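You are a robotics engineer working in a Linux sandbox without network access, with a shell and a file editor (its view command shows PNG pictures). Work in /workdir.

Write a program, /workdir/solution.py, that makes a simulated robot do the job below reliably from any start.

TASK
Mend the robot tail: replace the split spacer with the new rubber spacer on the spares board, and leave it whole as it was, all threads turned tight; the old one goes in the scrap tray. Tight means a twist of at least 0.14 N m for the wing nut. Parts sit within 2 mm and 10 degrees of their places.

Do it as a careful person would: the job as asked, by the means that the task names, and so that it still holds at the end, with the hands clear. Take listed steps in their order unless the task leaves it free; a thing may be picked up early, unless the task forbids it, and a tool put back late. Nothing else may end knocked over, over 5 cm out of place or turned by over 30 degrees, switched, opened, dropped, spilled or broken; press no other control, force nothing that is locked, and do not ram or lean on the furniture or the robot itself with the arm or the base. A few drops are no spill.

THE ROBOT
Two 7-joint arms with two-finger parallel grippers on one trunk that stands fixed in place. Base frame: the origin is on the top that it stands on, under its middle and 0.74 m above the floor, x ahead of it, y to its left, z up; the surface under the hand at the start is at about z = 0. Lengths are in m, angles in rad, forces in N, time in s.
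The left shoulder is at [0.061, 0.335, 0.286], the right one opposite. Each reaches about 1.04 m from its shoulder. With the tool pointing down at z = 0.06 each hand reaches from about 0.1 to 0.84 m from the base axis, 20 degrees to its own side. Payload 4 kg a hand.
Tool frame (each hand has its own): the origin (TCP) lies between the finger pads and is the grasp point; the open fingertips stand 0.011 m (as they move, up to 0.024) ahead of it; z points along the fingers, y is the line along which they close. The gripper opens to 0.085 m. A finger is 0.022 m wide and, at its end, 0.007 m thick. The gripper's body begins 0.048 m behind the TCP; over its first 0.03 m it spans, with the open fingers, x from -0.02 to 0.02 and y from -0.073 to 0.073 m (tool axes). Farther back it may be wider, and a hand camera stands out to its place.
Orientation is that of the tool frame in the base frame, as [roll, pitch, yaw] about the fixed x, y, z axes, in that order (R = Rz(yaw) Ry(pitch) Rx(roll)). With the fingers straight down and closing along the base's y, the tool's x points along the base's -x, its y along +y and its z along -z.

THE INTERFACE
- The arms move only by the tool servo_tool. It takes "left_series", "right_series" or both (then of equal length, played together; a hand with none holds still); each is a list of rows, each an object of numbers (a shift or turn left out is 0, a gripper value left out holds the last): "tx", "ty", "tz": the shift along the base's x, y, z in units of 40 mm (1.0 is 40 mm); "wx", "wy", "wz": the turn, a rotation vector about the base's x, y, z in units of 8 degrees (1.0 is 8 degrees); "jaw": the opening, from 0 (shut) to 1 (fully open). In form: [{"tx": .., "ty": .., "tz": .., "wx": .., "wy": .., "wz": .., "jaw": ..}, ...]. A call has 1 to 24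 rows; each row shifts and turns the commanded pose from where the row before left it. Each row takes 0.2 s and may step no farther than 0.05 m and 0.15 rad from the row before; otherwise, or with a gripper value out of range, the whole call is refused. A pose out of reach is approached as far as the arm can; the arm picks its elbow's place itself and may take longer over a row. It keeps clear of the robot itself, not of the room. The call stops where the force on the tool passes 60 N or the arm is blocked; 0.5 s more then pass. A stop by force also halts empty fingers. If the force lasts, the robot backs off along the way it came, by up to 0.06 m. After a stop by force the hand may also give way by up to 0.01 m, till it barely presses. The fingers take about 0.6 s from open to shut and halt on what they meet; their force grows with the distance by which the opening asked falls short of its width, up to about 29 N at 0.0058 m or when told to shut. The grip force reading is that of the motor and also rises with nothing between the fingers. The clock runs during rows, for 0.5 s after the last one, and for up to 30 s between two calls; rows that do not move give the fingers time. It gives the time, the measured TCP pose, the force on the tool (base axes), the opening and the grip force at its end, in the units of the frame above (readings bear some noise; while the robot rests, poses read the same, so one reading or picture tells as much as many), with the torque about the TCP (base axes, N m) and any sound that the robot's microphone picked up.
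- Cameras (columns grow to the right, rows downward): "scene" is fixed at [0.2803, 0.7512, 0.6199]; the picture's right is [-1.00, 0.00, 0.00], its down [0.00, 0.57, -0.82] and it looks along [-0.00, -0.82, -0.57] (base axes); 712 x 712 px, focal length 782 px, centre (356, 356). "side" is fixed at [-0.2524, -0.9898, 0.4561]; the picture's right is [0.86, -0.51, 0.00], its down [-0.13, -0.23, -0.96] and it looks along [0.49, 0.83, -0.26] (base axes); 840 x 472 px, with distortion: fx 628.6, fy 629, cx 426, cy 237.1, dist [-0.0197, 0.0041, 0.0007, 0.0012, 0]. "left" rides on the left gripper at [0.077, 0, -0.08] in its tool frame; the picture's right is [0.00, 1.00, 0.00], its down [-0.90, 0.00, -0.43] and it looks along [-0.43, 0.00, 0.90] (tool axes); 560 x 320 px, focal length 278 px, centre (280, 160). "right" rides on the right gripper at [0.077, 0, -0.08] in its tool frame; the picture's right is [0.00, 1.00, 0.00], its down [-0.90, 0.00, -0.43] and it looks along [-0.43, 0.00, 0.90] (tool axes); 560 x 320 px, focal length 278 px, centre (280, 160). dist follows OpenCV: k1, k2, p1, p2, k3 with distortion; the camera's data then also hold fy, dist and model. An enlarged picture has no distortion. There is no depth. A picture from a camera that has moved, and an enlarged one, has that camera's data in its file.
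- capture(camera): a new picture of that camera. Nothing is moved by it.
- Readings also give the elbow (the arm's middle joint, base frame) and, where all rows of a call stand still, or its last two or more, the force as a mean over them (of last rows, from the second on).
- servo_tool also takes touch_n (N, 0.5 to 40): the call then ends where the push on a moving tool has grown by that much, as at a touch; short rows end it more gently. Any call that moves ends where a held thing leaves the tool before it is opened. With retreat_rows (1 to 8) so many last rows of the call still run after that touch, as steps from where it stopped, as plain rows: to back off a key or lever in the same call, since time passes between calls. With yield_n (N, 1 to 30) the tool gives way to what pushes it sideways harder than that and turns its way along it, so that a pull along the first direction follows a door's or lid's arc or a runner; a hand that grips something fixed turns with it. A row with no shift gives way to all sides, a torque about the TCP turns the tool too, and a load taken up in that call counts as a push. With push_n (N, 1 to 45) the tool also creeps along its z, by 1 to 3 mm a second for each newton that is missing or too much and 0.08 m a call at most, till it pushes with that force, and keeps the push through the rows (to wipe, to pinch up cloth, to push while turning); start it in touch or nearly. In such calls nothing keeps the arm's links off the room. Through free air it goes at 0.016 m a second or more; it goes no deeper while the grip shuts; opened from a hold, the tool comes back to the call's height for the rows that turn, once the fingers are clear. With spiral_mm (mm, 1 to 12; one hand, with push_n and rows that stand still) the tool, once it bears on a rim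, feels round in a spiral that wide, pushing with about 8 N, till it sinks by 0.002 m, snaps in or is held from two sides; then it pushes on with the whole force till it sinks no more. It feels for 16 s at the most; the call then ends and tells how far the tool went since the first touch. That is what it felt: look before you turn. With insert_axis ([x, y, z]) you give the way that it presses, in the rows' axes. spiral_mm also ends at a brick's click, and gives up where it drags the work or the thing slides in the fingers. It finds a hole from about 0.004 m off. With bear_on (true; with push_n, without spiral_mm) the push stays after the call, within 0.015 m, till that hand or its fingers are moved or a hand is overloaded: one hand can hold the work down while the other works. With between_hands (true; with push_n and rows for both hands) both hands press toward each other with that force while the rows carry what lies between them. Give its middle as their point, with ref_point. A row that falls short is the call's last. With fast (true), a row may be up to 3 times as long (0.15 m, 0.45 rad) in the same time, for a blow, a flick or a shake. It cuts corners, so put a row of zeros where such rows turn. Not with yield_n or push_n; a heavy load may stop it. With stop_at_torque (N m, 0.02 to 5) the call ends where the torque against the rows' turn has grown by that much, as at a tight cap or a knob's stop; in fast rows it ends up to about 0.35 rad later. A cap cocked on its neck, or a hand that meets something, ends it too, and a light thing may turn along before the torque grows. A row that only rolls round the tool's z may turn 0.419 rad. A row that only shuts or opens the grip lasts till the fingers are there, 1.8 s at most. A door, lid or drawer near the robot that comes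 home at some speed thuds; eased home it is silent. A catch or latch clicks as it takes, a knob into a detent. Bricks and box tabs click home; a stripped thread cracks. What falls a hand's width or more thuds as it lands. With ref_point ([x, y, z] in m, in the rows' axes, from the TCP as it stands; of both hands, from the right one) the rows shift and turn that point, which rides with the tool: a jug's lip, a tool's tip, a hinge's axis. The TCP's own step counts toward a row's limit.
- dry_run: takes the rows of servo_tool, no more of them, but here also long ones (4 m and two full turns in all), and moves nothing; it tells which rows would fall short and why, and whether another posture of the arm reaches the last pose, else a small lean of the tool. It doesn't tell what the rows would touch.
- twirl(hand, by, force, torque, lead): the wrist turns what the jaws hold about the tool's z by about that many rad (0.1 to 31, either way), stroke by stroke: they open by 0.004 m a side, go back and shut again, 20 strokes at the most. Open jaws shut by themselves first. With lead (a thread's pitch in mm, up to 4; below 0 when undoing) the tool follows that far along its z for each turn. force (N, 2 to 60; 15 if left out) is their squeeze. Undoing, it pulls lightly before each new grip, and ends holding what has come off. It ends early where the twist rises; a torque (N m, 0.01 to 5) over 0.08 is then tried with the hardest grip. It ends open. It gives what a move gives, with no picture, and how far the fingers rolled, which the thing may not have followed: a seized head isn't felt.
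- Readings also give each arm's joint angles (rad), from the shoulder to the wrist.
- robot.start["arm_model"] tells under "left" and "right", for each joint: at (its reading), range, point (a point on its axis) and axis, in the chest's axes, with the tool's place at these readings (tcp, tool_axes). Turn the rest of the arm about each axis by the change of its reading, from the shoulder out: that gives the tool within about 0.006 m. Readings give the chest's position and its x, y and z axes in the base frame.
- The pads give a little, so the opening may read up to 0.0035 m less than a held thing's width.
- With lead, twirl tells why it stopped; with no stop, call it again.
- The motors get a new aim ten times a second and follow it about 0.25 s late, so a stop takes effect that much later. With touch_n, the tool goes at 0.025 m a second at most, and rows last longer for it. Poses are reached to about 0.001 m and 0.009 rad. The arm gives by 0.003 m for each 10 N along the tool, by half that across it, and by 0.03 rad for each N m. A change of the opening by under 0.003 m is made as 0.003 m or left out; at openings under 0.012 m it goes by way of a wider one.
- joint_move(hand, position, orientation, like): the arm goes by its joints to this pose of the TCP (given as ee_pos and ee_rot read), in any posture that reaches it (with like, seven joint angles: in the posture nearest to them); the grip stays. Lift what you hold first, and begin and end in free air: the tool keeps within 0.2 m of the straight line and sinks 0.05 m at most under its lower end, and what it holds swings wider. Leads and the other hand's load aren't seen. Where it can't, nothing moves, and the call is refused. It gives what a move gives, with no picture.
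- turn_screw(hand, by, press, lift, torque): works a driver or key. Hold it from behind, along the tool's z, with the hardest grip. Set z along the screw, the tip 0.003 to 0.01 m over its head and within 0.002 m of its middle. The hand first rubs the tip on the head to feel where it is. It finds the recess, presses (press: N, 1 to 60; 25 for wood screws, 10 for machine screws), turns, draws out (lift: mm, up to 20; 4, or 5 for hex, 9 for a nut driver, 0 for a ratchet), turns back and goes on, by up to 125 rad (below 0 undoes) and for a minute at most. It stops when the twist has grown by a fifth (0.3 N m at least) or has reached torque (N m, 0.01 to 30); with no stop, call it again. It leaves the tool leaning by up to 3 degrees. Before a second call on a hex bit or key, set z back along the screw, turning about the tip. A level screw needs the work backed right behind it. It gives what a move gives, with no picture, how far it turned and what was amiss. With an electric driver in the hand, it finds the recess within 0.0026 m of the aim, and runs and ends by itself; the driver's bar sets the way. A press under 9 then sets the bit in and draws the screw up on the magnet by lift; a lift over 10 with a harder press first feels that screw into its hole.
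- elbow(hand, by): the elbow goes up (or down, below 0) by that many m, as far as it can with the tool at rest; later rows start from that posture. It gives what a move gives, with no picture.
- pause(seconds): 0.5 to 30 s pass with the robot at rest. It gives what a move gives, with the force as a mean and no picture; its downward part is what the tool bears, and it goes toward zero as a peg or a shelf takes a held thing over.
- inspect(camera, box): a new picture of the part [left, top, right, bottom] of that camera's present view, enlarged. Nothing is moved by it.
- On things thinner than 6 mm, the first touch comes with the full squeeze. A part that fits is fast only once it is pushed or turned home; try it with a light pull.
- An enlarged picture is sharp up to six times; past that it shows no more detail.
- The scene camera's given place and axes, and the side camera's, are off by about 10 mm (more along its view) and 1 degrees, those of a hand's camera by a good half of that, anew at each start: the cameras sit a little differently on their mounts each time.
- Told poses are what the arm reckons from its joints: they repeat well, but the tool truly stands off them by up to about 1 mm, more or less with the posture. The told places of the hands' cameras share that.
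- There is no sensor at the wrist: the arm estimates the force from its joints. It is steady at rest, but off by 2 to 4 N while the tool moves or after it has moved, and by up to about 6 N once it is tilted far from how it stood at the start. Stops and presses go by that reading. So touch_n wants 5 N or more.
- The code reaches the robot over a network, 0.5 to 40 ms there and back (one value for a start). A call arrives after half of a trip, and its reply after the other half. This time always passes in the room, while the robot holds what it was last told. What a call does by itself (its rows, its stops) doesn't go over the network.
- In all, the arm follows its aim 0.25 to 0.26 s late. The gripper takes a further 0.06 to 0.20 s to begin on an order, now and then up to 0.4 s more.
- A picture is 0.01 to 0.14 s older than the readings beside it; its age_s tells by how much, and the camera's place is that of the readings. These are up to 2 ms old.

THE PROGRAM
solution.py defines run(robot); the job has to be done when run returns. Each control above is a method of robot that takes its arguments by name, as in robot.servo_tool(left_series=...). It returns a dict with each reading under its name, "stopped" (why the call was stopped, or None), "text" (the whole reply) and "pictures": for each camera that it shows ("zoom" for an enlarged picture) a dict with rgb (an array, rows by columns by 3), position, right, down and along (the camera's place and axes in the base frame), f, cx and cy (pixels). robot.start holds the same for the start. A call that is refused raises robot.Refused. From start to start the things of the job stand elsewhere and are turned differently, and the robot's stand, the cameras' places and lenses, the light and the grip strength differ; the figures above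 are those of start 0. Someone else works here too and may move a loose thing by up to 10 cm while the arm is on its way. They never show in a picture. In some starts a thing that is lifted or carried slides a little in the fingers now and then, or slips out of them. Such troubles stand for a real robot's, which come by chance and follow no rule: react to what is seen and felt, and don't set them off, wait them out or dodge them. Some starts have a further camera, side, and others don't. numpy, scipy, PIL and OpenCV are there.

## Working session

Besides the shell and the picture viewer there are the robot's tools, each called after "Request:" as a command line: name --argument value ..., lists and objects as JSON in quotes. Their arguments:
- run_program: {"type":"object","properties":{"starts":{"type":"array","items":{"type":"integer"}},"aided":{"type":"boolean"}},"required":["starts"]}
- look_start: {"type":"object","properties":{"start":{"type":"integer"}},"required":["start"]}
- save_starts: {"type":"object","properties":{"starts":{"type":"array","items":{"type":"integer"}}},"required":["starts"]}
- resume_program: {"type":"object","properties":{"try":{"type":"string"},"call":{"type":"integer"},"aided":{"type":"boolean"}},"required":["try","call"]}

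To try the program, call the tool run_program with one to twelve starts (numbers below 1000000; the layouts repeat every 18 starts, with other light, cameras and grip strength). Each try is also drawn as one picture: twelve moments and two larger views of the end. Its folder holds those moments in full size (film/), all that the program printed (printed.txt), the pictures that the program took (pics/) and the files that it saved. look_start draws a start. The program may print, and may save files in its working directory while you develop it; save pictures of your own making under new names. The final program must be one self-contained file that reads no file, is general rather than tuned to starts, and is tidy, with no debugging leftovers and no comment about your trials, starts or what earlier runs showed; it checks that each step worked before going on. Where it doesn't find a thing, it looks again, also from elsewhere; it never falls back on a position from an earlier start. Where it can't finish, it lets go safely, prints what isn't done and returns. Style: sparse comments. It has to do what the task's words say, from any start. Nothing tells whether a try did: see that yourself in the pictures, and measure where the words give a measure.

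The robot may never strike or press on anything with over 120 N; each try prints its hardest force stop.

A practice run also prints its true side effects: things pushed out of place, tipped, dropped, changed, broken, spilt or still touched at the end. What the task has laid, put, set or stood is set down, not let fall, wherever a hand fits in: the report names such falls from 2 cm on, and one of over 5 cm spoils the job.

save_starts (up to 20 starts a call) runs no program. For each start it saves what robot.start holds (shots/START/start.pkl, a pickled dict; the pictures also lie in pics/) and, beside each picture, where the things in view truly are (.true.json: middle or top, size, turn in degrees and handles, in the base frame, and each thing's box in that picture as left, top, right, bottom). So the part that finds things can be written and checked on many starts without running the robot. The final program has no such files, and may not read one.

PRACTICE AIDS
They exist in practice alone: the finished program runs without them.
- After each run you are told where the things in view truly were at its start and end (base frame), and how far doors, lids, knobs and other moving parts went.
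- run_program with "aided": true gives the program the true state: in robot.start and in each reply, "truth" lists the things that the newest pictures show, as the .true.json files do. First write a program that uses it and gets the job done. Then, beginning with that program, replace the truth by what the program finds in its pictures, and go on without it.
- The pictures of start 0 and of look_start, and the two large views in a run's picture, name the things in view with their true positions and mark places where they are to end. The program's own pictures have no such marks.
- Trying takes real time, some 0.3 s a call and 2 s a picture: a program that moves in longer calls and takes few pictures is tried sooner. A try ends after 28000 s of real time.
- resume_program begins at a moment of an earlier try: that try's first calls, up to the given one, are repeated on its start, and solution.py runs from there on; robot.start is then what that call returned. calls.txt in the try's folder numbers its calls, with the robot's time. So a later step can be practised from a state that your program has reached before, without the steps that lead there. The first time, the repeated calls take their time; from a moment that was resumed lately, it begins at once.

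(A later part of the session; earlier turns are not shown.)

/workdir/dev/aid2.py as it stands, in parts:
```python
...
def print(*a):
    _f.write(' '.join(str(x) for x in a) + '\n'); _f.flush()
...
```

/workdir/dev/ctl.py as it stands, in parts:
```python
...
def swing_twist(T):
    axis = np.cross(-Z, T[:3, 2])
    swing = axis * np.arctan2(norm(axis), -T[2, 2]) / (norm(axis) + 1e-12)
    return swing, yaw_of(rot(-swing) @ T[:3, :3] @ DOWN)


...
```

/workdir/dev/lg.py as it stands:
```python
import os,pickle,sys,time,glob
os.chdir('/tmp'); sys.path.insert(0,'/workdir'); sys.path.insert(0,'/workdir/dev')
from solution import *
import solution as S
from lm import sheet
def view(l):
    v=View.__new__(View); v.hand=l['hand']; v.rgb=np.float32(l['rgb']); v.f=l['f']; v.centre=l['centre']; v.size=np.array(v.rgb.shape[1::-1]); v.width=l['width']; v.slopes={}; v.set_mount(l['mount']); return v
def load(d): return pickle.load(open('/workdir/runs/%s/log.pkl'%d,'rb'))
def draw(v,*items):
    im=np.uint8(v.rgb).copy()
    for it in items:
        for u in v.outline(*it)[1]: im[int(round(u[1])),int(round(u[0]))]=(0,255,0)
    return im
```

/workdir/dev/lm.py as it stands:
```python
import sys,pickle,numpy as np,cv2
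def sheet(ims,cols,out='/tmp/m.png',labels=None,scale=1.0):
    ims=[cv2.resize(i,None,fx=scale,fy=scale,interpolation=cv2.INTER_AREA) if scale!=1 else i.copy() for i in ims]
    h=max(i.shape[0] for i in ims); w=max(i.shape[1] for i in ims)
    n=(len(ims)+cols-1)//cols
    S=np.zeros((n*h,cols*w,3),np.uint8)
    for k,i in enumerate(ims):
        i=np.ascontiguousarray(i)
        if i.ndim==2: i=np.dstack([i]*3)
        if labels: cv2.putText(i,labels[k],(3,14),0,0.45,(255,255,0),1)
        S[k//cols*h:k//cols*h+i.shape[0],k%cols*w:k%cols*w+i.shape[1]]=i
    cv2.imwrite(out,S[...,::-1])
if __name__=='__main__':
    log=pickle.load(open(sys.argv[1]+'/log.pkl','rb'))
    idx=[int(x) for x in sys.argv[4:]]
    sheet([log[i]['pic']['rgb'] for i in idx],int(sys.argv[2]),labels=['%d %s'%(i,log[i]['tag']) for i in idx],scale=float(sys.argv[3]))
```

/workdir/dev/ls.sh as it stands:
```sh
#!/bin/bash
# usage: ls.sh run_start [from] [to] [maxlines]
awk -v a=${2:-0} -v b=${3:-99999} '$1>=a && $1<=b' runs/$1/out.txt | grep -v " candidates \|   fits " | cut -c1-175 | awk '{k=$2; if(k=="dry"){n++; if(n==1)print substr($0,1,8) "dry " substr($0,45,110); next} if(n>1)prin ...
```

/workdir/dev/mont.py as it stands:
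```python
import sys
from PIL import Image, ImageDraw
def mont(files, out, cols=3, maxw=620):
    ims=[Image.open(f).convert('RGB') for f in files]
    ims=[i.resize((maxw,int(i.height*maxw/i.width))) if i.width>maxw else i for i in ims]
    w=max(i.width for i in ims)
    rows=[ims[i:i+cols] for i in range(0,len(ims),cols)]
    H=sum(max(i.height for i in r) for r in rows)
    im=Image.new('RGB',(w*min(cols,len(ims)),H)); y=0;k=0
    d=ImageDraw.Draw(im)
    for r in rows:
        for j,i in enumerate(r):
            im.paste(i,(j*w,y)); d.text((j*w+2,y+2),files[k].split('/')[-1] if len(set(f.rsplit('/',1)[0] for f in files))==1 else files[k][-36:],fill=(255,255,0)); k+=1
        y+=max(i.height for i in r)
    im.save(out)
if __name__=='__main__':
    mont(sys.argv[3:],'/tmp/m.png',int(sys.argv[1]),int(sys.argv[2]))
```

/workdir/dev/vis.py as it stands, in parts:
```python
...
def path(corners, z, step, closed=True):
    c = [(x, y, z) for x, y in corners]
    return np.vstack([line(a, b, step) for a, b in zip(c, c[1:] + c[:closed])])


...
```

```bash
cd /workdir; grep -E "DROP|RECOV|MISHAP|STOP|GIVE|heard" runs/026_start2010/out.txt | cut -c1-200 | head -40; echo; bash dev/ls.sh 026_start2010 290 410 40
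```

```text
   48    >> ['heard: pop']
   50 drawn True [-0.5,1.1,-0.1] , 1.0, 0.0], [0.0, 0.0, 1.0]] heard: pop
   56    >> ['heard: thud']
   56    STOP stopped in row 2 (left hand): the held thing left the tool; the commanded pose is now the measured one
   57 MISHAP Mishap('stopped in row 2 (left hand): the held thing left the tool; the commanded pose is now the measured one') 
  306    >> ['heard: thud']
  310 === DROP wing nut r 0.05 pitch 0 [([0.026, -0.044, 0.022], 0)]
  329 MISHAP Mishap('the wing nut is not to be found') 
  360 MISHAP Mishap('the wing nut is not to be found') 
  390 GIVE UP Mishap('the wing nut is not to be found')
  394 MISHAP Mishap('the hand fell short of its goal') 
  398 MISHAP Mishap('the hand fell short of its goal') 
  402 MISHAP Mishap('the hand fell short of its goal') 

  291 fit wing nut True 0.5917 0 [0.1438,0.004,-0.0003] [0.181,-0.9408] 166.6 err [-1.1,0.9,-1.2] yaw -14.0 tilt 0
  300 gripped wing nut 0.034 31.6 [-0.0002,-0.0003,-0.001] [-2.0,1.2,0.4]
  306    >> ['heard: thud']
  310 === DROP wing nut r 0.05 pitch 0 [([0.026, -0.044, 0.022], 0)]
  315   dry  4, 5 (row 4: the arm would meet the robot's body; short by 0.023 m and 0.0 rad; no clear posture reaches the 
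   ... 25 dry
  323 fit wing nut True 0.5645 0 [0.2996,-0.169,0.0116] [-47.2725,-31.9801] -55.94 err [-7.3,-164.0,-11.0] yaw 14.0 tilt 0
  323   dry  4, 5 (row 4: the arm would meet the robot's body; short by 0.024 m and 0.0 rad; no clear posture reaches the 
   ... 3 dry
  329 fit wing nut True 0.4634 0 [0.0017,-0.0149,0.01] [-0.7056,-50.1146] 0.1509 err [-299.4,-12.1,-15.5] yaw 14.0 tilt 0
  329    stands out 1 0.5774 0.9656
  329   dry  1, 2, 3, 4, 5 (row 1: the arm would meet the robot's body; short by 0.099 m and 0.0 rad; another posture of t
   ... 429 dry
  329 MISHAP Mishap('the wing nut is not to be found') 
  356    >> ["left hand out of reach, approached as far as the arm can: row 15 (row 15: the arm would meet the robot's body; short by 0.005 m and 0.0 rad)"]
  359    >> ["left hand out of reach, approached as far as the arm can: row 1 (row 1: the arm would meet the robot's body; short by 0.005 m and 0.0 rad)"]
  360   dry  1, 2, 3, 4, 5 (row 1: the arm would meet the robot's body; short by 0.098 m and 0.0 rad; another posture of t
   ... 505 dry
  360 MISHAP Mishap('the wing nut is not to be found') 
  389    >> ["left hand out of reach, approached as far as the arm can: row 2 (row 2: the arm would meet the robot's body; short by 0.005 m and 0.0 rad)"]
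  390 GIVE UP Mishap('the wing nut is not to be found')
  393    >> ["left hand out of reach, approached as far as the arm can: row 1 (row 1: the arm would meet the robot's body; short by 0.017 m and 0.0 rad)"]
  394 MISHAP Mishap('the hand fell short of its goal') 
  396    >> ["left hand out of reach, approached as far as the arm can: row 2 (row 2: the arm would meet the robot's body; short by 0.005 m and 0.0 rad)"]
  397    >> ["left hand out of reach, approached as far as the arm can: row 1 (row 1: the arm would meet the robot's body; short by 0.017 m and 0.0 rad)"]
  398 MISHAP Mishap('the hand fell short of its goal') 
  400    >> ["left hand out of reach, approached as far as the arm can: row 2 (row 2: the arm would meet the robot's body; short by 0.005 m and 0.0 rad)"]
  401    >> ["left hand out of reach, approached as far as the arm can: row 1 (row 1: the arm would meet the robot's body; short by 0.017 m and 0.0 rad)"]
  402 MISHAP Mishap('the hand fell short of its goal') 
  404    >> ["left hand out of reach, approached as far as the arm can: row 2 (row 2: the arm would meet the robot's body; short by 0.005 m and 0.0 rad)"]
  405 END
```

```bash
cd /workdir; grep -E "DROP|RECOV|MISHAP|STOP|GIVE|heard|fetched" runs/026_start2009/out.txt | cut -c1-200 | head -40
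```

```text
   62    >> ['heard: pop']
   64 drawn True [0.3,1.0,-1.8] , 1.0, 0.0], [0.0, 0.0, 1.0]] heard: pop
  290    >> ['heard: thud']
  290    STOP stopped in row 4 (left hand): the held thing left the tool; the commanded pose is now the measured one
  291 MISHAP Mishap('stopped in row 4 (left hand): the held thing left the tool; the commanded pose is now the measured one') 
  328    >> ['heard: thud']
  332 === DROP wing nut r 0.012 pitch 0 [([-0.104, 0.032, 0.007], 90)]
  466 === RECOVERED
  491 === DROP wing nut r 0.012 pitch 1.2 [([-0.024, 0.1, 0.009], 14)]
  562 === RECOVERED
  580    >> ['heard: thud']
  584 === DROP wing nut r 0.012 pitch 0 [([0.101, 0.1, 0.007], 90)]
  640 fetched wing nut 0.0231
  788 === RECOVERED
  812 === DROP wing nut r 0.05 pitch 1.2 [([-0.03, 0.101, 0.006], 127)]
  938 === RECOVERED
```

View /workdir/runs/026_start2009/film.png

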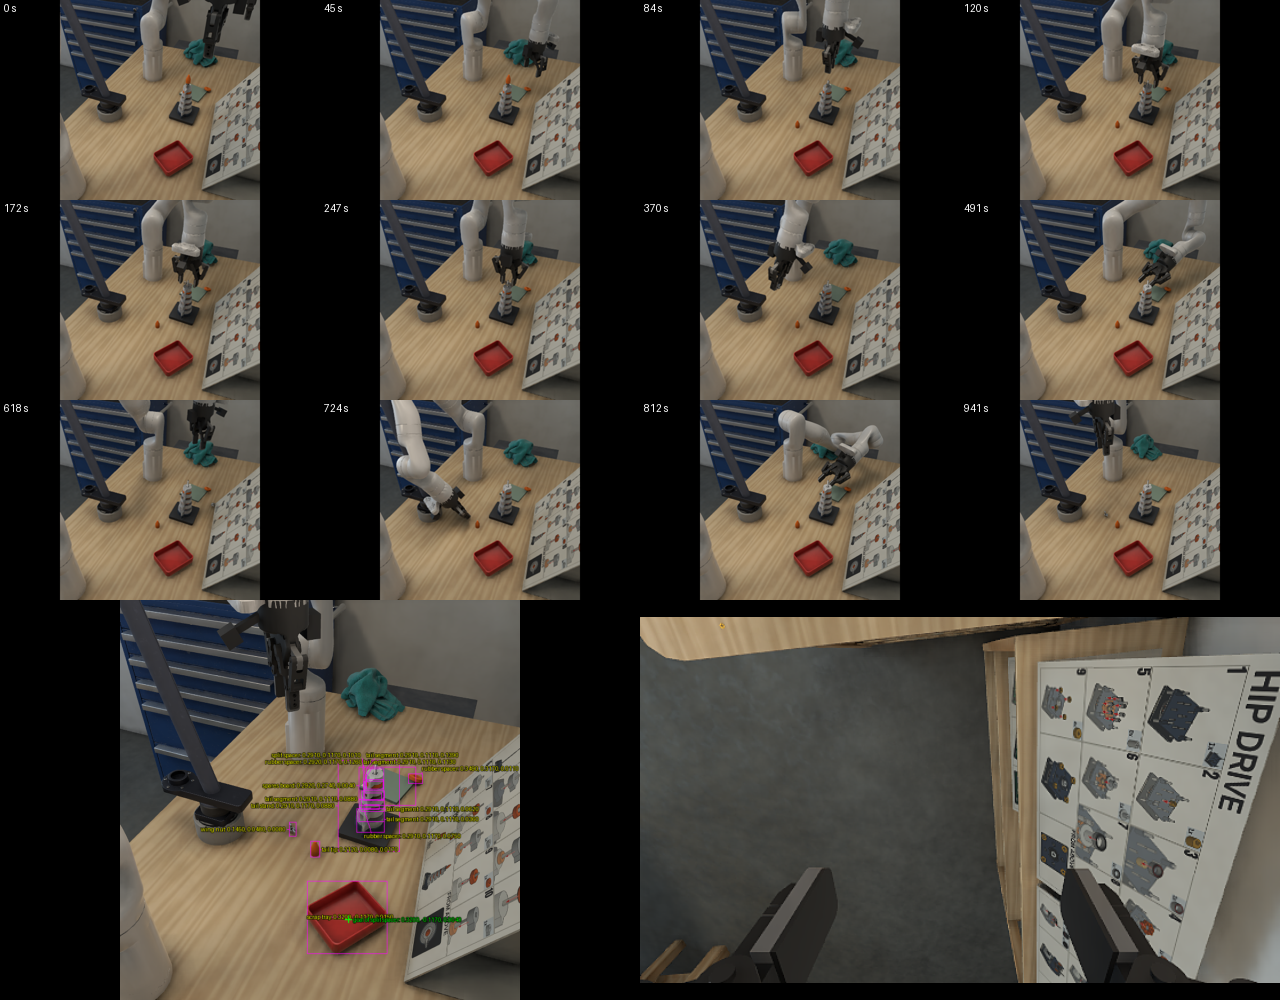

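View /workdir/runs/026_start2010/film.png

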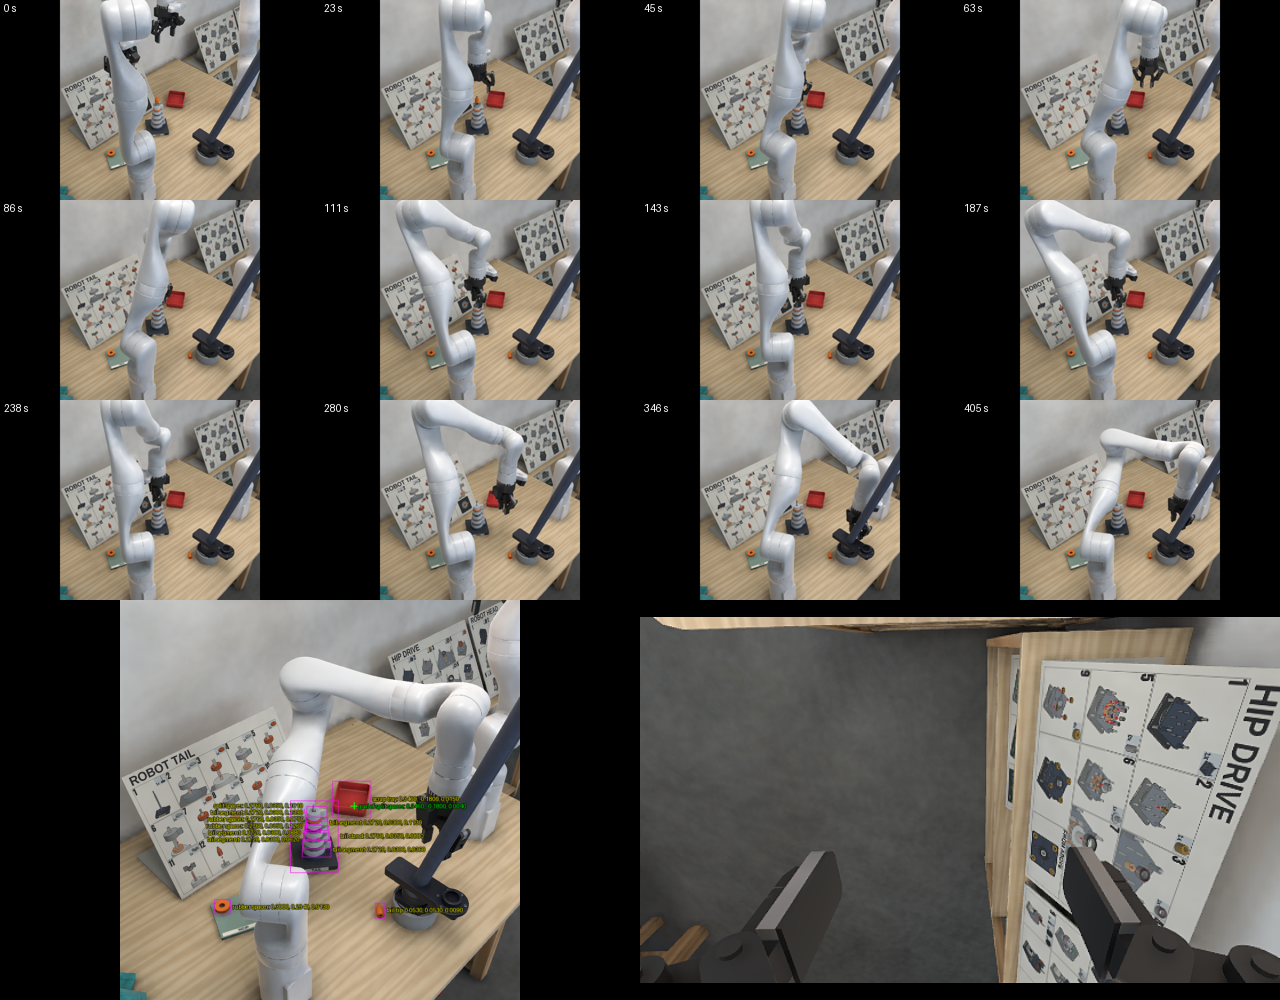

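```bash
cd /workdir; bash dev/ls.sh 026_start2009 584 730 50; ls runs/026_start2009/film; grep -n "" runs/026_start2009/calls.txt | awk -F'[ :]+' '{print}' | sed -n '1,3p'; python3 dev/mont.py 2 640 runs/026_start2009/map.png runs/026_start2010/map.png
```

```text
  584 === DROP wing nut r 0.012 pitch 0 [([0.101, 0.1, 0.007], 90)]
  588 stand 0.6986 [-0.0028,0.0001] -93.04
  588 fit wing nut False 0.1425 0 [0.2896,0.1198,0.1723] [-0.6497,1.2175] -9.441 err [-104.5,-98.1,172.4] yaw -93.0 tilt 90
  588 fit wing nut False 0.2014 0 [0.2887,0.134,0.1469] [1.1465,1.2705] -8.291 err [-105.2,-83.9,147.0] yaw -93.0 tilt 90
  595 fit wing nut True 0.414 0 [0.2419,0.2825,0.0329] [42.2187,-9.6262] 76.18 err [-146.9,63.4,21.3] yaw -93.0 tilt 90
  595    stands out 0.627 0.0884 0.4997
  602 fit wing nut False 0.1962 0 [0.2805,0.5352,0.0107] [-31.8589,-31.0838] -46.77 err [-117.5,313.4,-0.8] yaw -93.0 tilt 90
  609 fit wing nut False 0.2296 0.0139 [-0.0267,0.6505,0.0146] [1.4788,1.0845] -105.1 err [-420.6,432.7,0.5] yaw -93.0 tilt 90
  626 fit wing nut True 0.4909 0 [0.3866,0.2189,0.0069] [57.1695,-3.7728] 86.07 err [-0.3,0.4,0.0] yaw -93.0 tilt 90
  626    stands out 0.8889 0.2252 0.7667
  626 === bring wing nut lay_aside
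  640 fetched wing nut 0.0231
  664 fit wing nut True 0.5197 0 [0.3472,-0.0023,0.0102] [39.1035,-29.0149] 51.99 err [0.0,0.1,0.4] yaw -127.0 tilt 127
  664    stands out 0.9325 0 1
  672 fit wing nut True 0.5169 0 [0.3468,-0.0023,0.0103] [37.591,-30.0074] 53.51 err [-0.5,0.0,0.4] yaw -127.0 tilt 127
  679 gripped wing nut 0.0343 27.1 [0.0009,-0.0008,-0.0014] [0.4,1.0,4.3]
  690 fit wing nut True 0.5576 0 [0.1462,0.0554,0.0579] [-23.7407,-45.5716] -22.67 err [0.3,2.7,-2.2] yaw 151.0 tilt 122
  690 hold wing nut [-0.0021,0.0007,0.0022] [-7.1845,1.6418,-8.214]
  695 set down wing nut -0.0021 [0.0,0.1,5.4]
  698 fit wing nut True 0.3371 0 [0.1467,0.0507,0.0103] [-25.4557,-40.8836] -30.37 err [0.5,0.6,0.4] yaw 144.0 tilt 127
  698   dry  2 (row 2: the arm would meet the robot's body; short by 0.001 m and 0.07 rad; another posture of the arm reac
   ... 4 dry
  700 fit wing nut False 0.2995 0 [0.1466,0.0507,0.0104] [-25.5046,-39.4955] -33.24 err [0.5,0.8,0.3] yaw 144.0 tilt 127
  707 fit wing nut True 0.487 0 [0.1462,0.051,0.0109] [-25.8523,-38.2725] -36.74 err [0.0,1.2,0.7] yaw 144.0 tilt 127
  707    stands out 0.8929 0 1
  716 fit wing nut True 0.3359 0 [0.1466,0.0498,0.0112] [-26.8507,-38.4482] -38.91 err [0.3,-0.0,1.2] yaw 144.0 tilt 127
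  724 gripped wing nut 0.034 26.9 [0.0005,-0.0002,-0.0] [-0.4,0.1,-0.6]
  726   dry  3, 4, 5, 6, 7 (row 3: the arm would meet the robot's body; short by 0.006 m and 0.14 rad; another posture of 
00_0s.png
01_45s.png
02_84s.png
03_120s.png
04_172s.png
05_247s.png
06_370s.png
07_491s.png
08_618s.png
09_724s.png
10_812s.png
11_941s.png
1:1 1.0 s servo_tool
2:2 5.0 s servo_tool
3:3 6.4 s servo_tool
```

```bash
cd /workdir; bash dev/ls.sh 026_start2010 50 110 30; grep -E "candidates" runs/026_start2010/out.txt | cut -c1-300 | head
```

```text
   50 drawn True [-0.5,1.1,-0.1] , 1.0, 0.0], [0.0, 0.0, 1.0]] heard: pop
   56    >> ['heard: thud']
   56    STOP stopped in row 2 (left hand): the held thing left the tool; the commanded pose is now the measured one
   57 MISHAP Mishap('stopped in row 2 (left hand): the held thing left the tool; the commanded pose is now the measured one') 
   70 fit tip True 0.7298 0.9316 [0.0398,0.0648,0.0089] [42.9115,-37.9647] 48.47 err [-0.5,0.6,-0.0] yaw 48.0 tilt 90
   70    stands out 0.9721 0 1
   70 === bring wing nut lay_aside
   76 fit wing nut True 0.6219 0 [0.2753,0.0346,0.1493] [0.6353,-0.1523] -126.6 err [-0.6,-0.5,-0.6] yaw -127.0 tilt 0
   93 stroke 6 0.034 0.03 [1.1,-1.1,1.6] -1.51
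  105 stroke 5.5 0.034 0.06 [0.3,0.3,1.2] -2.077
   27 candidates [[0.3019,0.297,0.01]]
   65 candidates [[0.0483,0.0555,0.01]]
  313 candidates [[0.087,0.3337,0.01],[0.0749,0.3642,0.01],[0.053,0.3775,0.01]]
  315 candidates [[-0.0036,0.0183,0.01]]
  319 candidates [[0.0503,0.2949,0.01],[-0.0015,-0.0442,0.01],[0.2819,-0.1561,0.01]]
```

View /tmp/m.png

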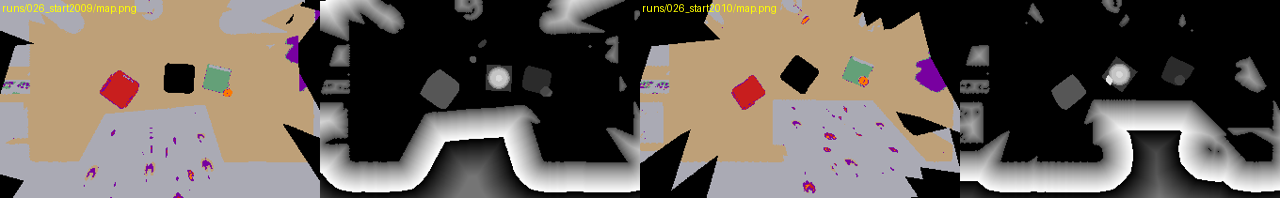

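```bash
cd /workdir; ls runs/026_start2009 | grep -E "_t(59[0-9]|6[0-3][0-9])_"; python3 dev/mont.py 3 480 $(ls runs/026_start2009/sk_* | grep -E "_t(59[0-9]|6[0-2][0-9])_") runs/026_start2009/film/08_618s.png runs/026_start2009/film/09_724s.png; grep -E "candidates" runs/026_start2009/out.txt | awk '$1>584 && $1<630' | cut -c1-300; cat > /tmp/h.py <<'EOF'
import sys; sys.path.insert(0,'/workdir/dev')
from lg import *
for l in load('026_start2009'):
    if 584<l['t']<665: print(int(l['t']),l['tag'],l['hand'][:3,3].round(3),l['hand'][:3,2].round(2),np.degrees(swing_twist(l['hand'])[1]).round())
EOF
python3 /tmp/h.py
```

```text
sk_045_t591_seek.jpg
sk_046_t595_wingnut.jpg
sk_047_t601_wingnut.jpg
sk_048_t609_wingnut.jpg
sk_049_t618_seek.jpg
sk_050_t620_seek.jpg
sk_051_t625_wingnut.jpg
  591 candidates [[0.2889,0.5396,0.01],[0.2417,0.2656,0.01],[-0.0333,0.6389,0.01]]
  618 candidates [[0.3216,-0.374,0.01]]
  621 candidates [[0.2934,-0.1719,0.01],[0.2527,0.303,0.01],[0.3518,-0.0745,0.01],[0.3902,0.2156,0.01],[0.2815,-0.1743,0.01]]
587 stand [0.293 0.119 0.25 ] [-0. -0. -1.] 75.0
587 wing nut [0.293 0.119 0.25 ] [-0. -0. -1.] 75.0
587 wing nut [0.293 0.119 0.25 ] [-0. -0. -1.] 75.0
591 seek [0.303 0.126 0.28 ] [-0. -0. -1.] 75.0
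595 wing nut [0.242 0.266 0.22 ] [-0. -0. -1.] 90.0
601 wing nut [0.289 0.539 0.12 ] [ 0. -0. -1.] 150.0
609 wing nut [-0.034  0.638  0.12 ] [ 0. -0. -1.] -135.0
618 seek [0.29  0.238 0.28 ] [-0.  0. -1.] -135.0
620 seek [ 0.291 -0.002  0.279] [ 0.  0. -1.] 180.0
625 wing nut [0.39  0.216 0.12 ] [-0.  0. -1.] -165.0
660 seek [ 0.348 -0.009  0.28 ] [ 0. -0. -1.] 135.0
664 wing nut [ 0.351 -0.006  0.12 ] [-0.    0.01 -1.  ] 135.0
```

View /tmp/m.png

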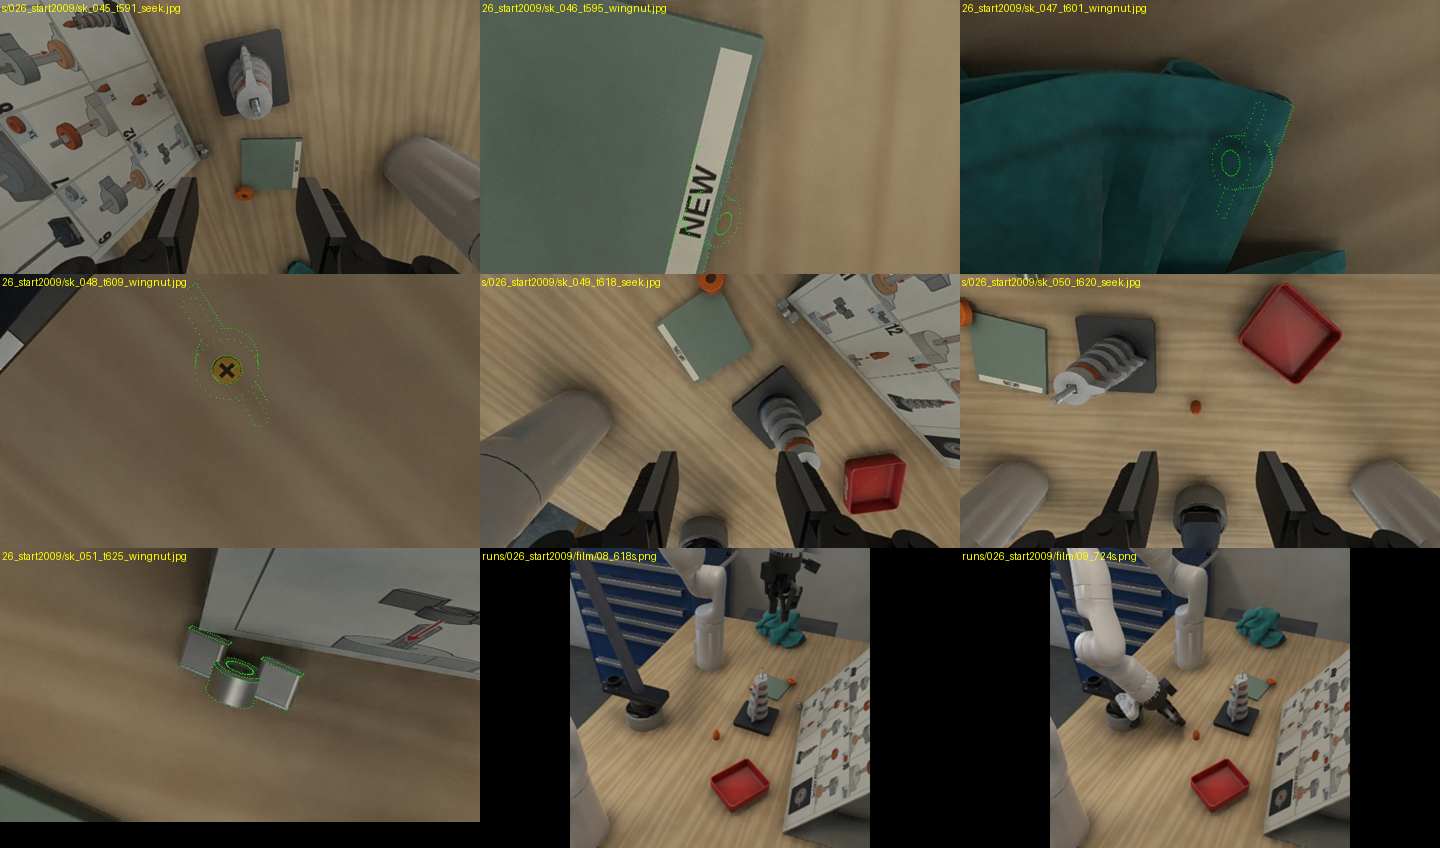

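```bash
cd /workdir; python3 - <<'EOF'
import cv2,glob,numpy as np
fs=sorted(glob.glob('runs/026_start2009/film/*.png'))
ims=[cv2.imread(f) for f in fs]; print(ims[0].shape)
h,w=ims[0].shape[:2]
crop=lambda im: cv2.resize(im[int(.1*h):int(.5*h),int(.45*w):int(.85*w)],(400,400),interpolation=cv2.INTER_CUBIC)
sel=[0,4,5,6,7,8,9,11]
out=[cv2.putText(crop(ims[i]),fs[i][-11:],(5,20),0,0.6,(0,255,255),1) for i in sel]
cv2.imwrite('/tmp/m.png',np.vstack([np.hstack(out[:4]),np.hstack(out[4:])]))
EOF
```

```text
(400, 640, 3)
```

View /tmp/m.png

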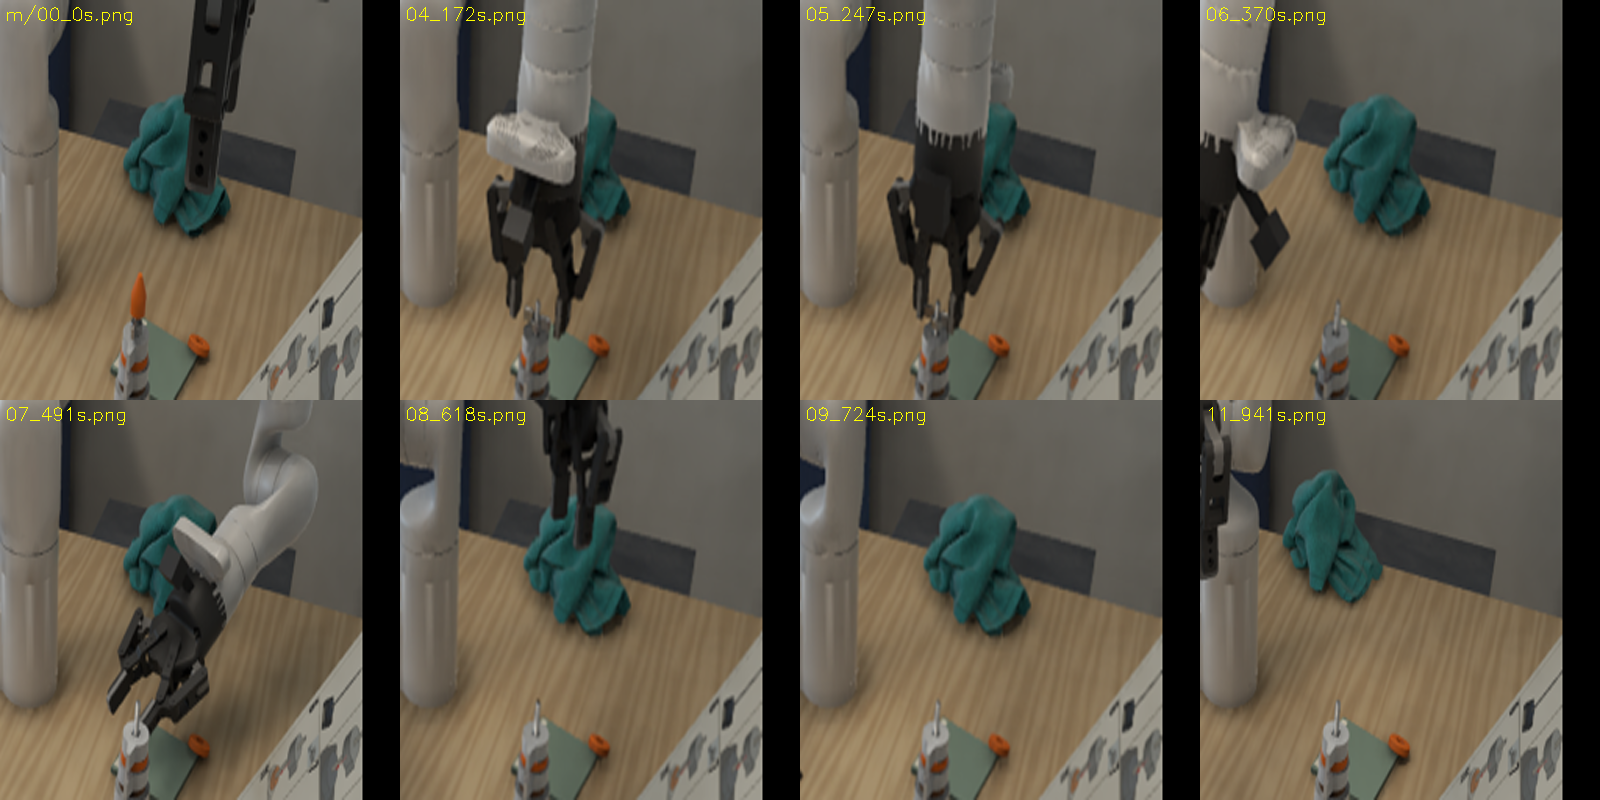

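```bash
cd /workdir; bash dev/ls.sh 026_start2009 786 945 40; cat > /tmp/h.py <<'EOF'
import sys; sys.path.insert(0,'/workdir/dev')
from lg import *
for l in load('026_start2009'):
    if 720<l['t']: print(int(l['t']),l['tag'],l['hand'][:3,3].round(3),l['hand'][:3,2].round(2),np.degrees(swing_twist(l['hand'])[1]).round())
EOF
python3 /tmp/h.py; python3 dev/mont.py 3 520 runs/026_start2009/film/10_812s.png  $(ls runs/026_start2009/sk_* | grep -E "_t([89][0-9][0-9])_seek" | head -5)
```

```text
  788 fit wing nut True 0.6596 0 [0.1438,0.0474,0.0012] [2.3981,0.0982] 74.12 err [0.1,1.4,0.3] yaw -106.0 tilt 0
  788 === RECOVERED
  790 fit wing nut True 0.6463 0 [0.1439,0.0474,0.0012] [2.1721,0.0238] 74.04 err [0.2,1.4,0.3] yaw -106.0 tilt 0
  797 gripped wing nut 0.034 26.6 [0.0002,0.0,-0.0004] [0.5,-0.7,-0.2]
  812 === DROP wing nut r 0.05 pitch 1.2 [([-0.03, 0.101, 0.006], 127)]
  822 fit wing nut True 0.5112 0 [0.2623,0.2244,0.012] [-16.0601,-41.9848] -15.96 err [-0.7,0.2,1.6] yaw 161.0 tilt 127
  822    stands out 0.8571 0.0001 0.7169
  822 === bring wing nut lay_aside
  831 fit wing nut True 0.4658 0 [0.2618,0.2247,0.0117] [-15.3401,-42.3062] -15.89 err [-1.1,0.4,1.3] yaw 161.0 tilt 127
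  839 gripped wing nut 0.034 26.2 [0.0002,-0.0003,0.0] [1.6,-1.8,0.8]
  852 fit wing nut True 0.4322 0 [0.1688,-0.1068,0.0574] [23.9589,-42.1308] 32.27 err [-0.3,2.0,-3.4] yaw -149.0 tilt 126
  852 hold wing nut [-0.0031,0.0001,0.0037] [-5.9998,-1.1765,1.766]
  857 set down wing nut -0.0036 [0.8,-1.8,1.4]
  859 fit wing nut True 0.4137 0 [0.1694,-0.1078,0.0111] [22.5041,-37.508] 32.54 err [-0.8,1.5,0.5] yaw -148.0 tilt 127
  863 fit wing nut True 0.3178 0 [0.1702,-0.109,0.011] [22.2177,-38.6768] 31.75 err [-0.0,0.2,0.5] yaw -148.0 tilt 127
  870 gripped wing nut 0.0343 27.1 [0.0002,-0.0004,-0.0001] [0.9,0.9,-0.3]
  872   dry  4, 5, 6 (row 4: the arm would meet the robot's body; short by 0.046 m and 0.419 rad; another posture of the a
   ... 2 dry
  885 fit wing nut True 0.4707 0 [0.152,0.0877,0.0537] [30.3745,0.2915] 91.65 err [-0.3,0.7,1.7] yaw -88.0 tilt 30
  885 hold wing nut [-0.0003,-0.0001,-0.0003] [-0.31,0.186,3.9255]
  889 set down wing nut 0.0022 [-1.6,-1.8,2.5]
  892 fit wing nut False 0.2286 0 [0.1418,0.0885,0.0119] [28.8535,0.5114] 89.19 err [-4.7,0.6,10.1] yaw -92.0 tilt 0
  902 fit wing nut True 0.6445 0 [0.1499,0.0882,0.0017] [1.0841,-0.3312] 87.53 err [0.0,0.2,0.8] yaw -92.0 tilt 0
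  902    stands out 0.6111 0 1
  912 fit wing nut True 0.7211 0 [0.1504,0.0886,0.0007] [-1.4862,-0.5616] 87.86 err [0.3,0.6,-0.2] yaw -92.0 tilt 0
  922 gripped wing nut 0.034 26.8 [-0.0002,-0.0006,0.0003] [0.1,-1.1,-0.9]
  931 fit wing nut True 0.6331 0 [0.1433,0.047,0.0498] [0.0632,-0.0317] 134.8 err [-0.7,-0.1,1.9] yaw -46.0 tilt 0
  931 hold wing nut [0.0013,-0.0001,0.0] [0.1167,0.0127,0.0595]
  935 set down wing nut 0.0022 [0.7,0.1,-0.2]
  938 fit wing nut True 0.6614 0 [0.1444,0.0484,0.0012] [-0.0329,-0.7163] 134.9 err [-0.6,0.3,0.3] yaw -46.0 tilt 0
  938 === RECOVERED
  941 END
740 wing nut [0.136 0.093 0.064] [ 0.88 -0.24 -0.41] 164.0
747 wing nut [0.136 0.092 0.075] [ 0.91 -0.18 -0.38] 167.0
753 seek [0.156 0.088 0.28 ] [-0.01  0.   -1.  ] 165.0
757 wing nut [0.148 0.091 0.12 ] [-0.  0. -1.] 150.0
765 wing nut [0.15  0.091 0.081] [-0.  0. -1.] 166.0
780 wing nut [0.143 0.048 0.076] [-0.01  0.   -1.  ] 165.0
787 wing nut [0.144 0.048 0.082] [-0.01  0.   -1.  ] 164.0
789 wing nut [0.144 0.048 0.081] [ 0.  0. -1.] 164.0
817 seek [0.252 0.204 0.279] [ 0.01  0.   -1.  ] 90.0
822 wing nut [0.259 0.22  0.17 ] [ 0.    0.01 -1.  ] 135.0
831 wing nut [0.262 0.224 0.082] [-0.17 -0.45 -0.88] 69.0
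851 wing nut [ 0.17  -0.109  0.077] [ 0.25 -0.41 -0.88] 119.0
859 wing nut [ 0.172 -0.111  0.082] [ 0.2  -0.33 -0.92] 121.0
862 wing nut [ 0.176 -0.118  0.081] [-0.27  0.46 -0.85] 121.0
884 wing nut [0.136 0.088 0.064] [ 0.91  0.01 -0.41] -180.0
891 wing nut [0.136 0.089 0.076] [ 0.91 -0.07 -0.41] 178.0
897 seek [0.155 0.088 0.28 ] [-0.  0. -1.] 165.0
901 wing nut [0.148 0.088 0.12 ] [-0.  0. -1.] 165.0
912 wing nut [0.151 0.088 0.082] [ 0.01 -0.   -1.  ] -3.0
931 wing nut [0.144 0.048 0.075] [ 0.    0.01 -1.  ] 44.0
937 wing nut [0.145 0.049 0.082] [ 0.    0.01 -1.  ] 44.0
```

View /tmp/m.png

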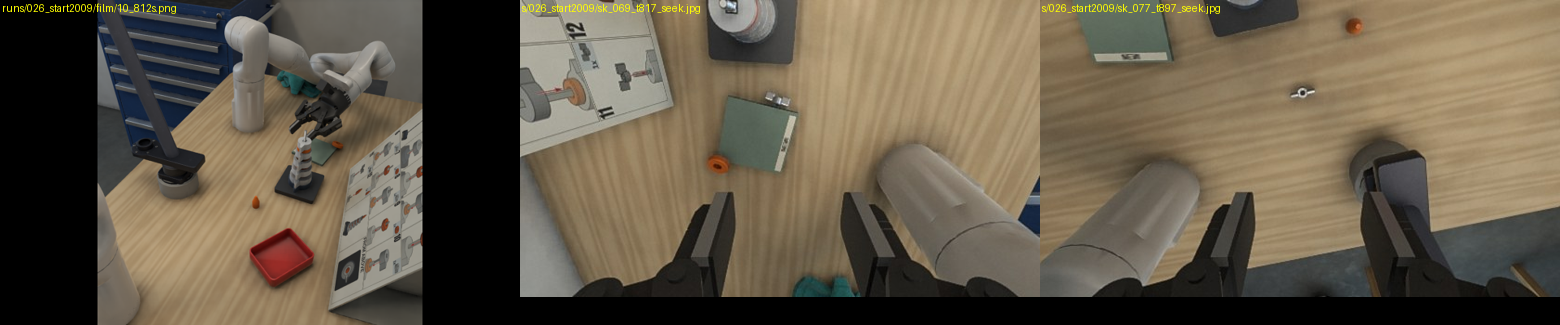

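```bash
cd /workdir; grep -E "DROP|RECOV|MISHAP|GIVE|candidates|fit tip" runs/026_start1009/out.txt | awk '$1>100' | cut -c1-200 | head -24; for s in 1005 1006 1007 1008 2006; do echo == $s; grep -E "DROP|RECOV|GIVE|STOP|fetched" runs/026_start$s/out.txt | cut -c1-140; done; grep -E "dry|out of reach" runs/026_start2010/out.txt | awk '$1>328' | cut -c1-330 | sed -n '1p;200p'; grep -E "^(30[0-9]|3[12][0-9])\.[0-9] s|  *32[0-9]\.[0-9] s" runs/026_start2010/calls.txt | grep -v dry | head -5; python3 - <<'EOF'
import sys; sys.path.insert(0,'/workdir/dev')
from lg import *
for l in load('026_start2010'):
    if 305<l['t'] or 56<l['t']<77: print(int(l['t']),l['tag'],l['hand'][:3,3].round(3),l['hand'][:3,2].round(2),np.degrees(swing_twist(l['hand'])[1]).round())
EOF
```

```text
  103 candidates []
  106 candidates []
  110 fit tip True 0.8601 0.9065 [0.2114,-0.1012,0.0169] [0.138,-0.267] 0.0003 err [-0.5,-1.3,2.9] yaw -48.0 tilt 0
  145 candidates [[0.2436,0.0777,0.01]]
  147 fit tip True 0.7953 0.9216 [0.2451,0.0776,0.0006] [0.15,-0.2421] 0.0003 err [0.2,-0.5,0.6] yaw -4.0 tilt 0
  151 fit tip True 0.7551 0.9457 [0.2453,0.0774,0.0006] [0.1751,-0.427] 0.001 err [0.3,-0.7,0.6] yaw -4.0 tilt 0
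  168 fit tip True 0.823 0.8262 [0.2439,0.0809,0.05] [0.4915,0.2074] 120 err [0.0,1.0,-0.0] yaw -4.0 tilt 1
  174 fit tip True 0.7435 0.9417 [0.2442,0.0792,0.0007] [0.2197,-0.5022] 120.1 err [0.3,0.1,0.7] yaw -4.0 tilt 0
  174 === RECOVERED
  176 fit tip True 0.7357 0.942 [0.2449,0.0794,0.0008] [0.1642,-0.3377] 120.1 err [1.0,0.3,0.8] yaw -4.0 tilt 0
  194 === DROP tip r 0.025 pitch 0 [([0.179, -0.298, 0.009], 90)]
  198 fit tip False 0.0709 0 [0.2091,-0.0507,0.1676] [-0.2523,-0.3696] -70.93 err [-182.0,298.2,175.6] yaw -64.0 tilt 90
  198 fit tip False 0.4056 0 [0.2185,-0.053,0.1464] [-1.6507,0.825] -70.95 err [-173.0,296.2,154.4] yaw -64.0 tilt 90
  201 candidates []
  203 candidates []
  205 candidates []
  209 candidates []
  213 candidates [[0.3916,-0.3465,0.01]]
  218 candidates []
  220 candidates []
  223 fit tip False 0.4189 0 [0.228,-0.0956,0.0229] [54.1649,18.5326] 108.9 err [-147.0,258.9,14.6] yaw -64.0 tilt 90
  228 fit tip False 0.6029 0 [0.2172,-0.1058,0.0229] [-18.6355,53.8597] -161.6 err [-179.3,259.2,15.6] yaw -64.0 tilt 90
  235 fit tip False 0.8582 0 [0.2386,-0.067,0.0259] [18.4657,-53.2364] 18.18 err [-146.9,266.2,13.8] yaw -64.0 tilt 90
  242 fit tip False 0.8031 0 [0.1994,-0.0782,0.0248] [18.9263,-53.7104] 19.62 err [-186.0,254.8,13.9] yaw -64.0 tilt 90
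== 1005
   85 === DROP tip r 0.004 pitch 0 [([0.069, -0.119, 0.009], 90)]
  204 === RECOVERED
  226 === DROP tip r 0.004 pitch 0 [([0.014, -0.102, 0.009], 90)]
  251 fetched tip 0.0343
  371 === RECOVERED
  393 === DROP tip r 0.004 pitch 0 [([0.087, 0.063, 0.009], 90)]
  422 fetched tip 0.0173
  422    STOP stopped in row 4 (left hand): the held thing left the tool; the commanded pose is now the measured one
  556 GIVE UP NoRoom('no clear pose is in reach')
== 1006
   86 === DROP tip r 0.012 pitch 0 [([0.086, -0.094, 0.009], 90)]
  196 === RECOVERED
  219 === DROP tip r 0.004 pitch 0 [([0.07, 0.215, 0.009], 90)]
  295 === RECOVERED
  315 === DROP tip r 0.035 pitch 0 [([-0.156, 0.196, 0.009], 90)]
  388 === RECOVERED
  411 === DROP tip r 0.004 pitch 0 [([-0.085, -0.074, 0.009], 90)]
  468    STOP stopped in row 23 (left hand): the held thing left the tool; the commanded pose is now the measured one
 1056 GIVE UP Mishap('the tip is not to be found')
== 1007
   86 === DROP tip r 0.035 pitch 0 [([-0.278, -0.087, 0.009], 90)]
  127 fetched tip 0.0179
  244 === RECOVERED
  266 === DROP tip r 0.004 pitch 0 [([0.107, 0.277, 0.009], 90)]
  365 === RECOVERED
  386 === DROP tip r 0.035 pitch 0 [([0.081, -0.302, 0.009], 90)]
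  501 === RECOVERED
  524 === DROP tip r 0.05 pitch 0 [([-0.036, 0.034, 0.031], 0)]
  570 fetched tip 0.0175
  621 === RECOVERED
  644 === DROP tip r 0.012 pitch 0 [([-0.002, 0.013, 0.181], 0)]
  675 === RECOVERED
== 1008
   87 === DROP tip r 0.012 pitch 0 [([-0.298, 0.087, 0.009], 90)]
  114 fetched tip 0.0341
  202 === RECOVERED
  222 === DROP tip r 0.012 pitch 0 [([-0.247, 0.047, 0.017], 0)]
  263 === RECOVERED
  288 === DROP tip r 0.025 pitch 0 [([0.079, 0.068, 0.009], 90)]
  319 fetched tip 0.0185
  436 === RECOVERED
  458 === DROP tip r 0.012 pitch 0 [([0.078, 0.02, 0.009], 90)]
  601 GIVE UP NoRoom('no clear pose is in reach')
== 2006
  310 === DROP wing nut r 0.004 pitch 0 [([0.01, 0.085, 0.008], 0)]
  426 === RECOVERED
  439    STOP stopped in row 17 (left hand): the held thing left the tool; the commanded pose is now the measured one
  518 === DROP wing nut r 0.012 pitch 1.2 [([-0.058, 0.106, 0.008], 180)]
  540    STOP stopped in row 4 (left hand): the held thing left the tool; the commanded pose is now the measured one
  728 === RECOVERED
  749 === DROP wing nut r 0.012 pitch 0 [([0.008, -0.01, 0.155], 0)]
  780 === RECOVERED
  805 === DROP wing nut r 0.012 pitch 1.2 [([0.026, 0.135, 0.006], 127)]
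 1139 === RECOVERED
  329    dry left hand would fall short: row 1, 2, 3, 4, 5 (row 1: the arm would meet the robot's body; short by 0.099 m and 0.0 rad; another posture of the arm re
  329    dry left hand would fall short: row 1, 2, 3 (row 1: the arm would meet the robot's body; short by 0.089 m and 0.0 rad; another posture of the arm reaches 
225 321.0 s servo_tool
226 323.3 s servo_tool
227 323.3 s inspect
232 328.9 s servo_tool
233 328.9 s inspect
65 seek [ 0.204 -0.081  0.28 ] [-0.  0. -1.] 135.0
70 tip [0.048 0.056 0.12 ] [-0.  0. -1.] 135.0
75 wing nut [0.276 0.034 0.245] [-0.    0.01 -1.  ] 143.0
312 seek [ 0.3   -0.008  0.28 ] [-0.  0. -1.] 105.0
315 seek [0.275 0.155 0.28 ] [-0.  0. -1.] 105.0
319 seek [ 0.276 -0.084  0.279] [-0.  0. -1.] 105.0
323 wing nut [ 0.281 -0.156  0.12 ] [-0.  0. -1.] 105.0
328 wing nut [ 0.001 -0.045  0.12 ] [ 0.  0. -1.] 75.0
```

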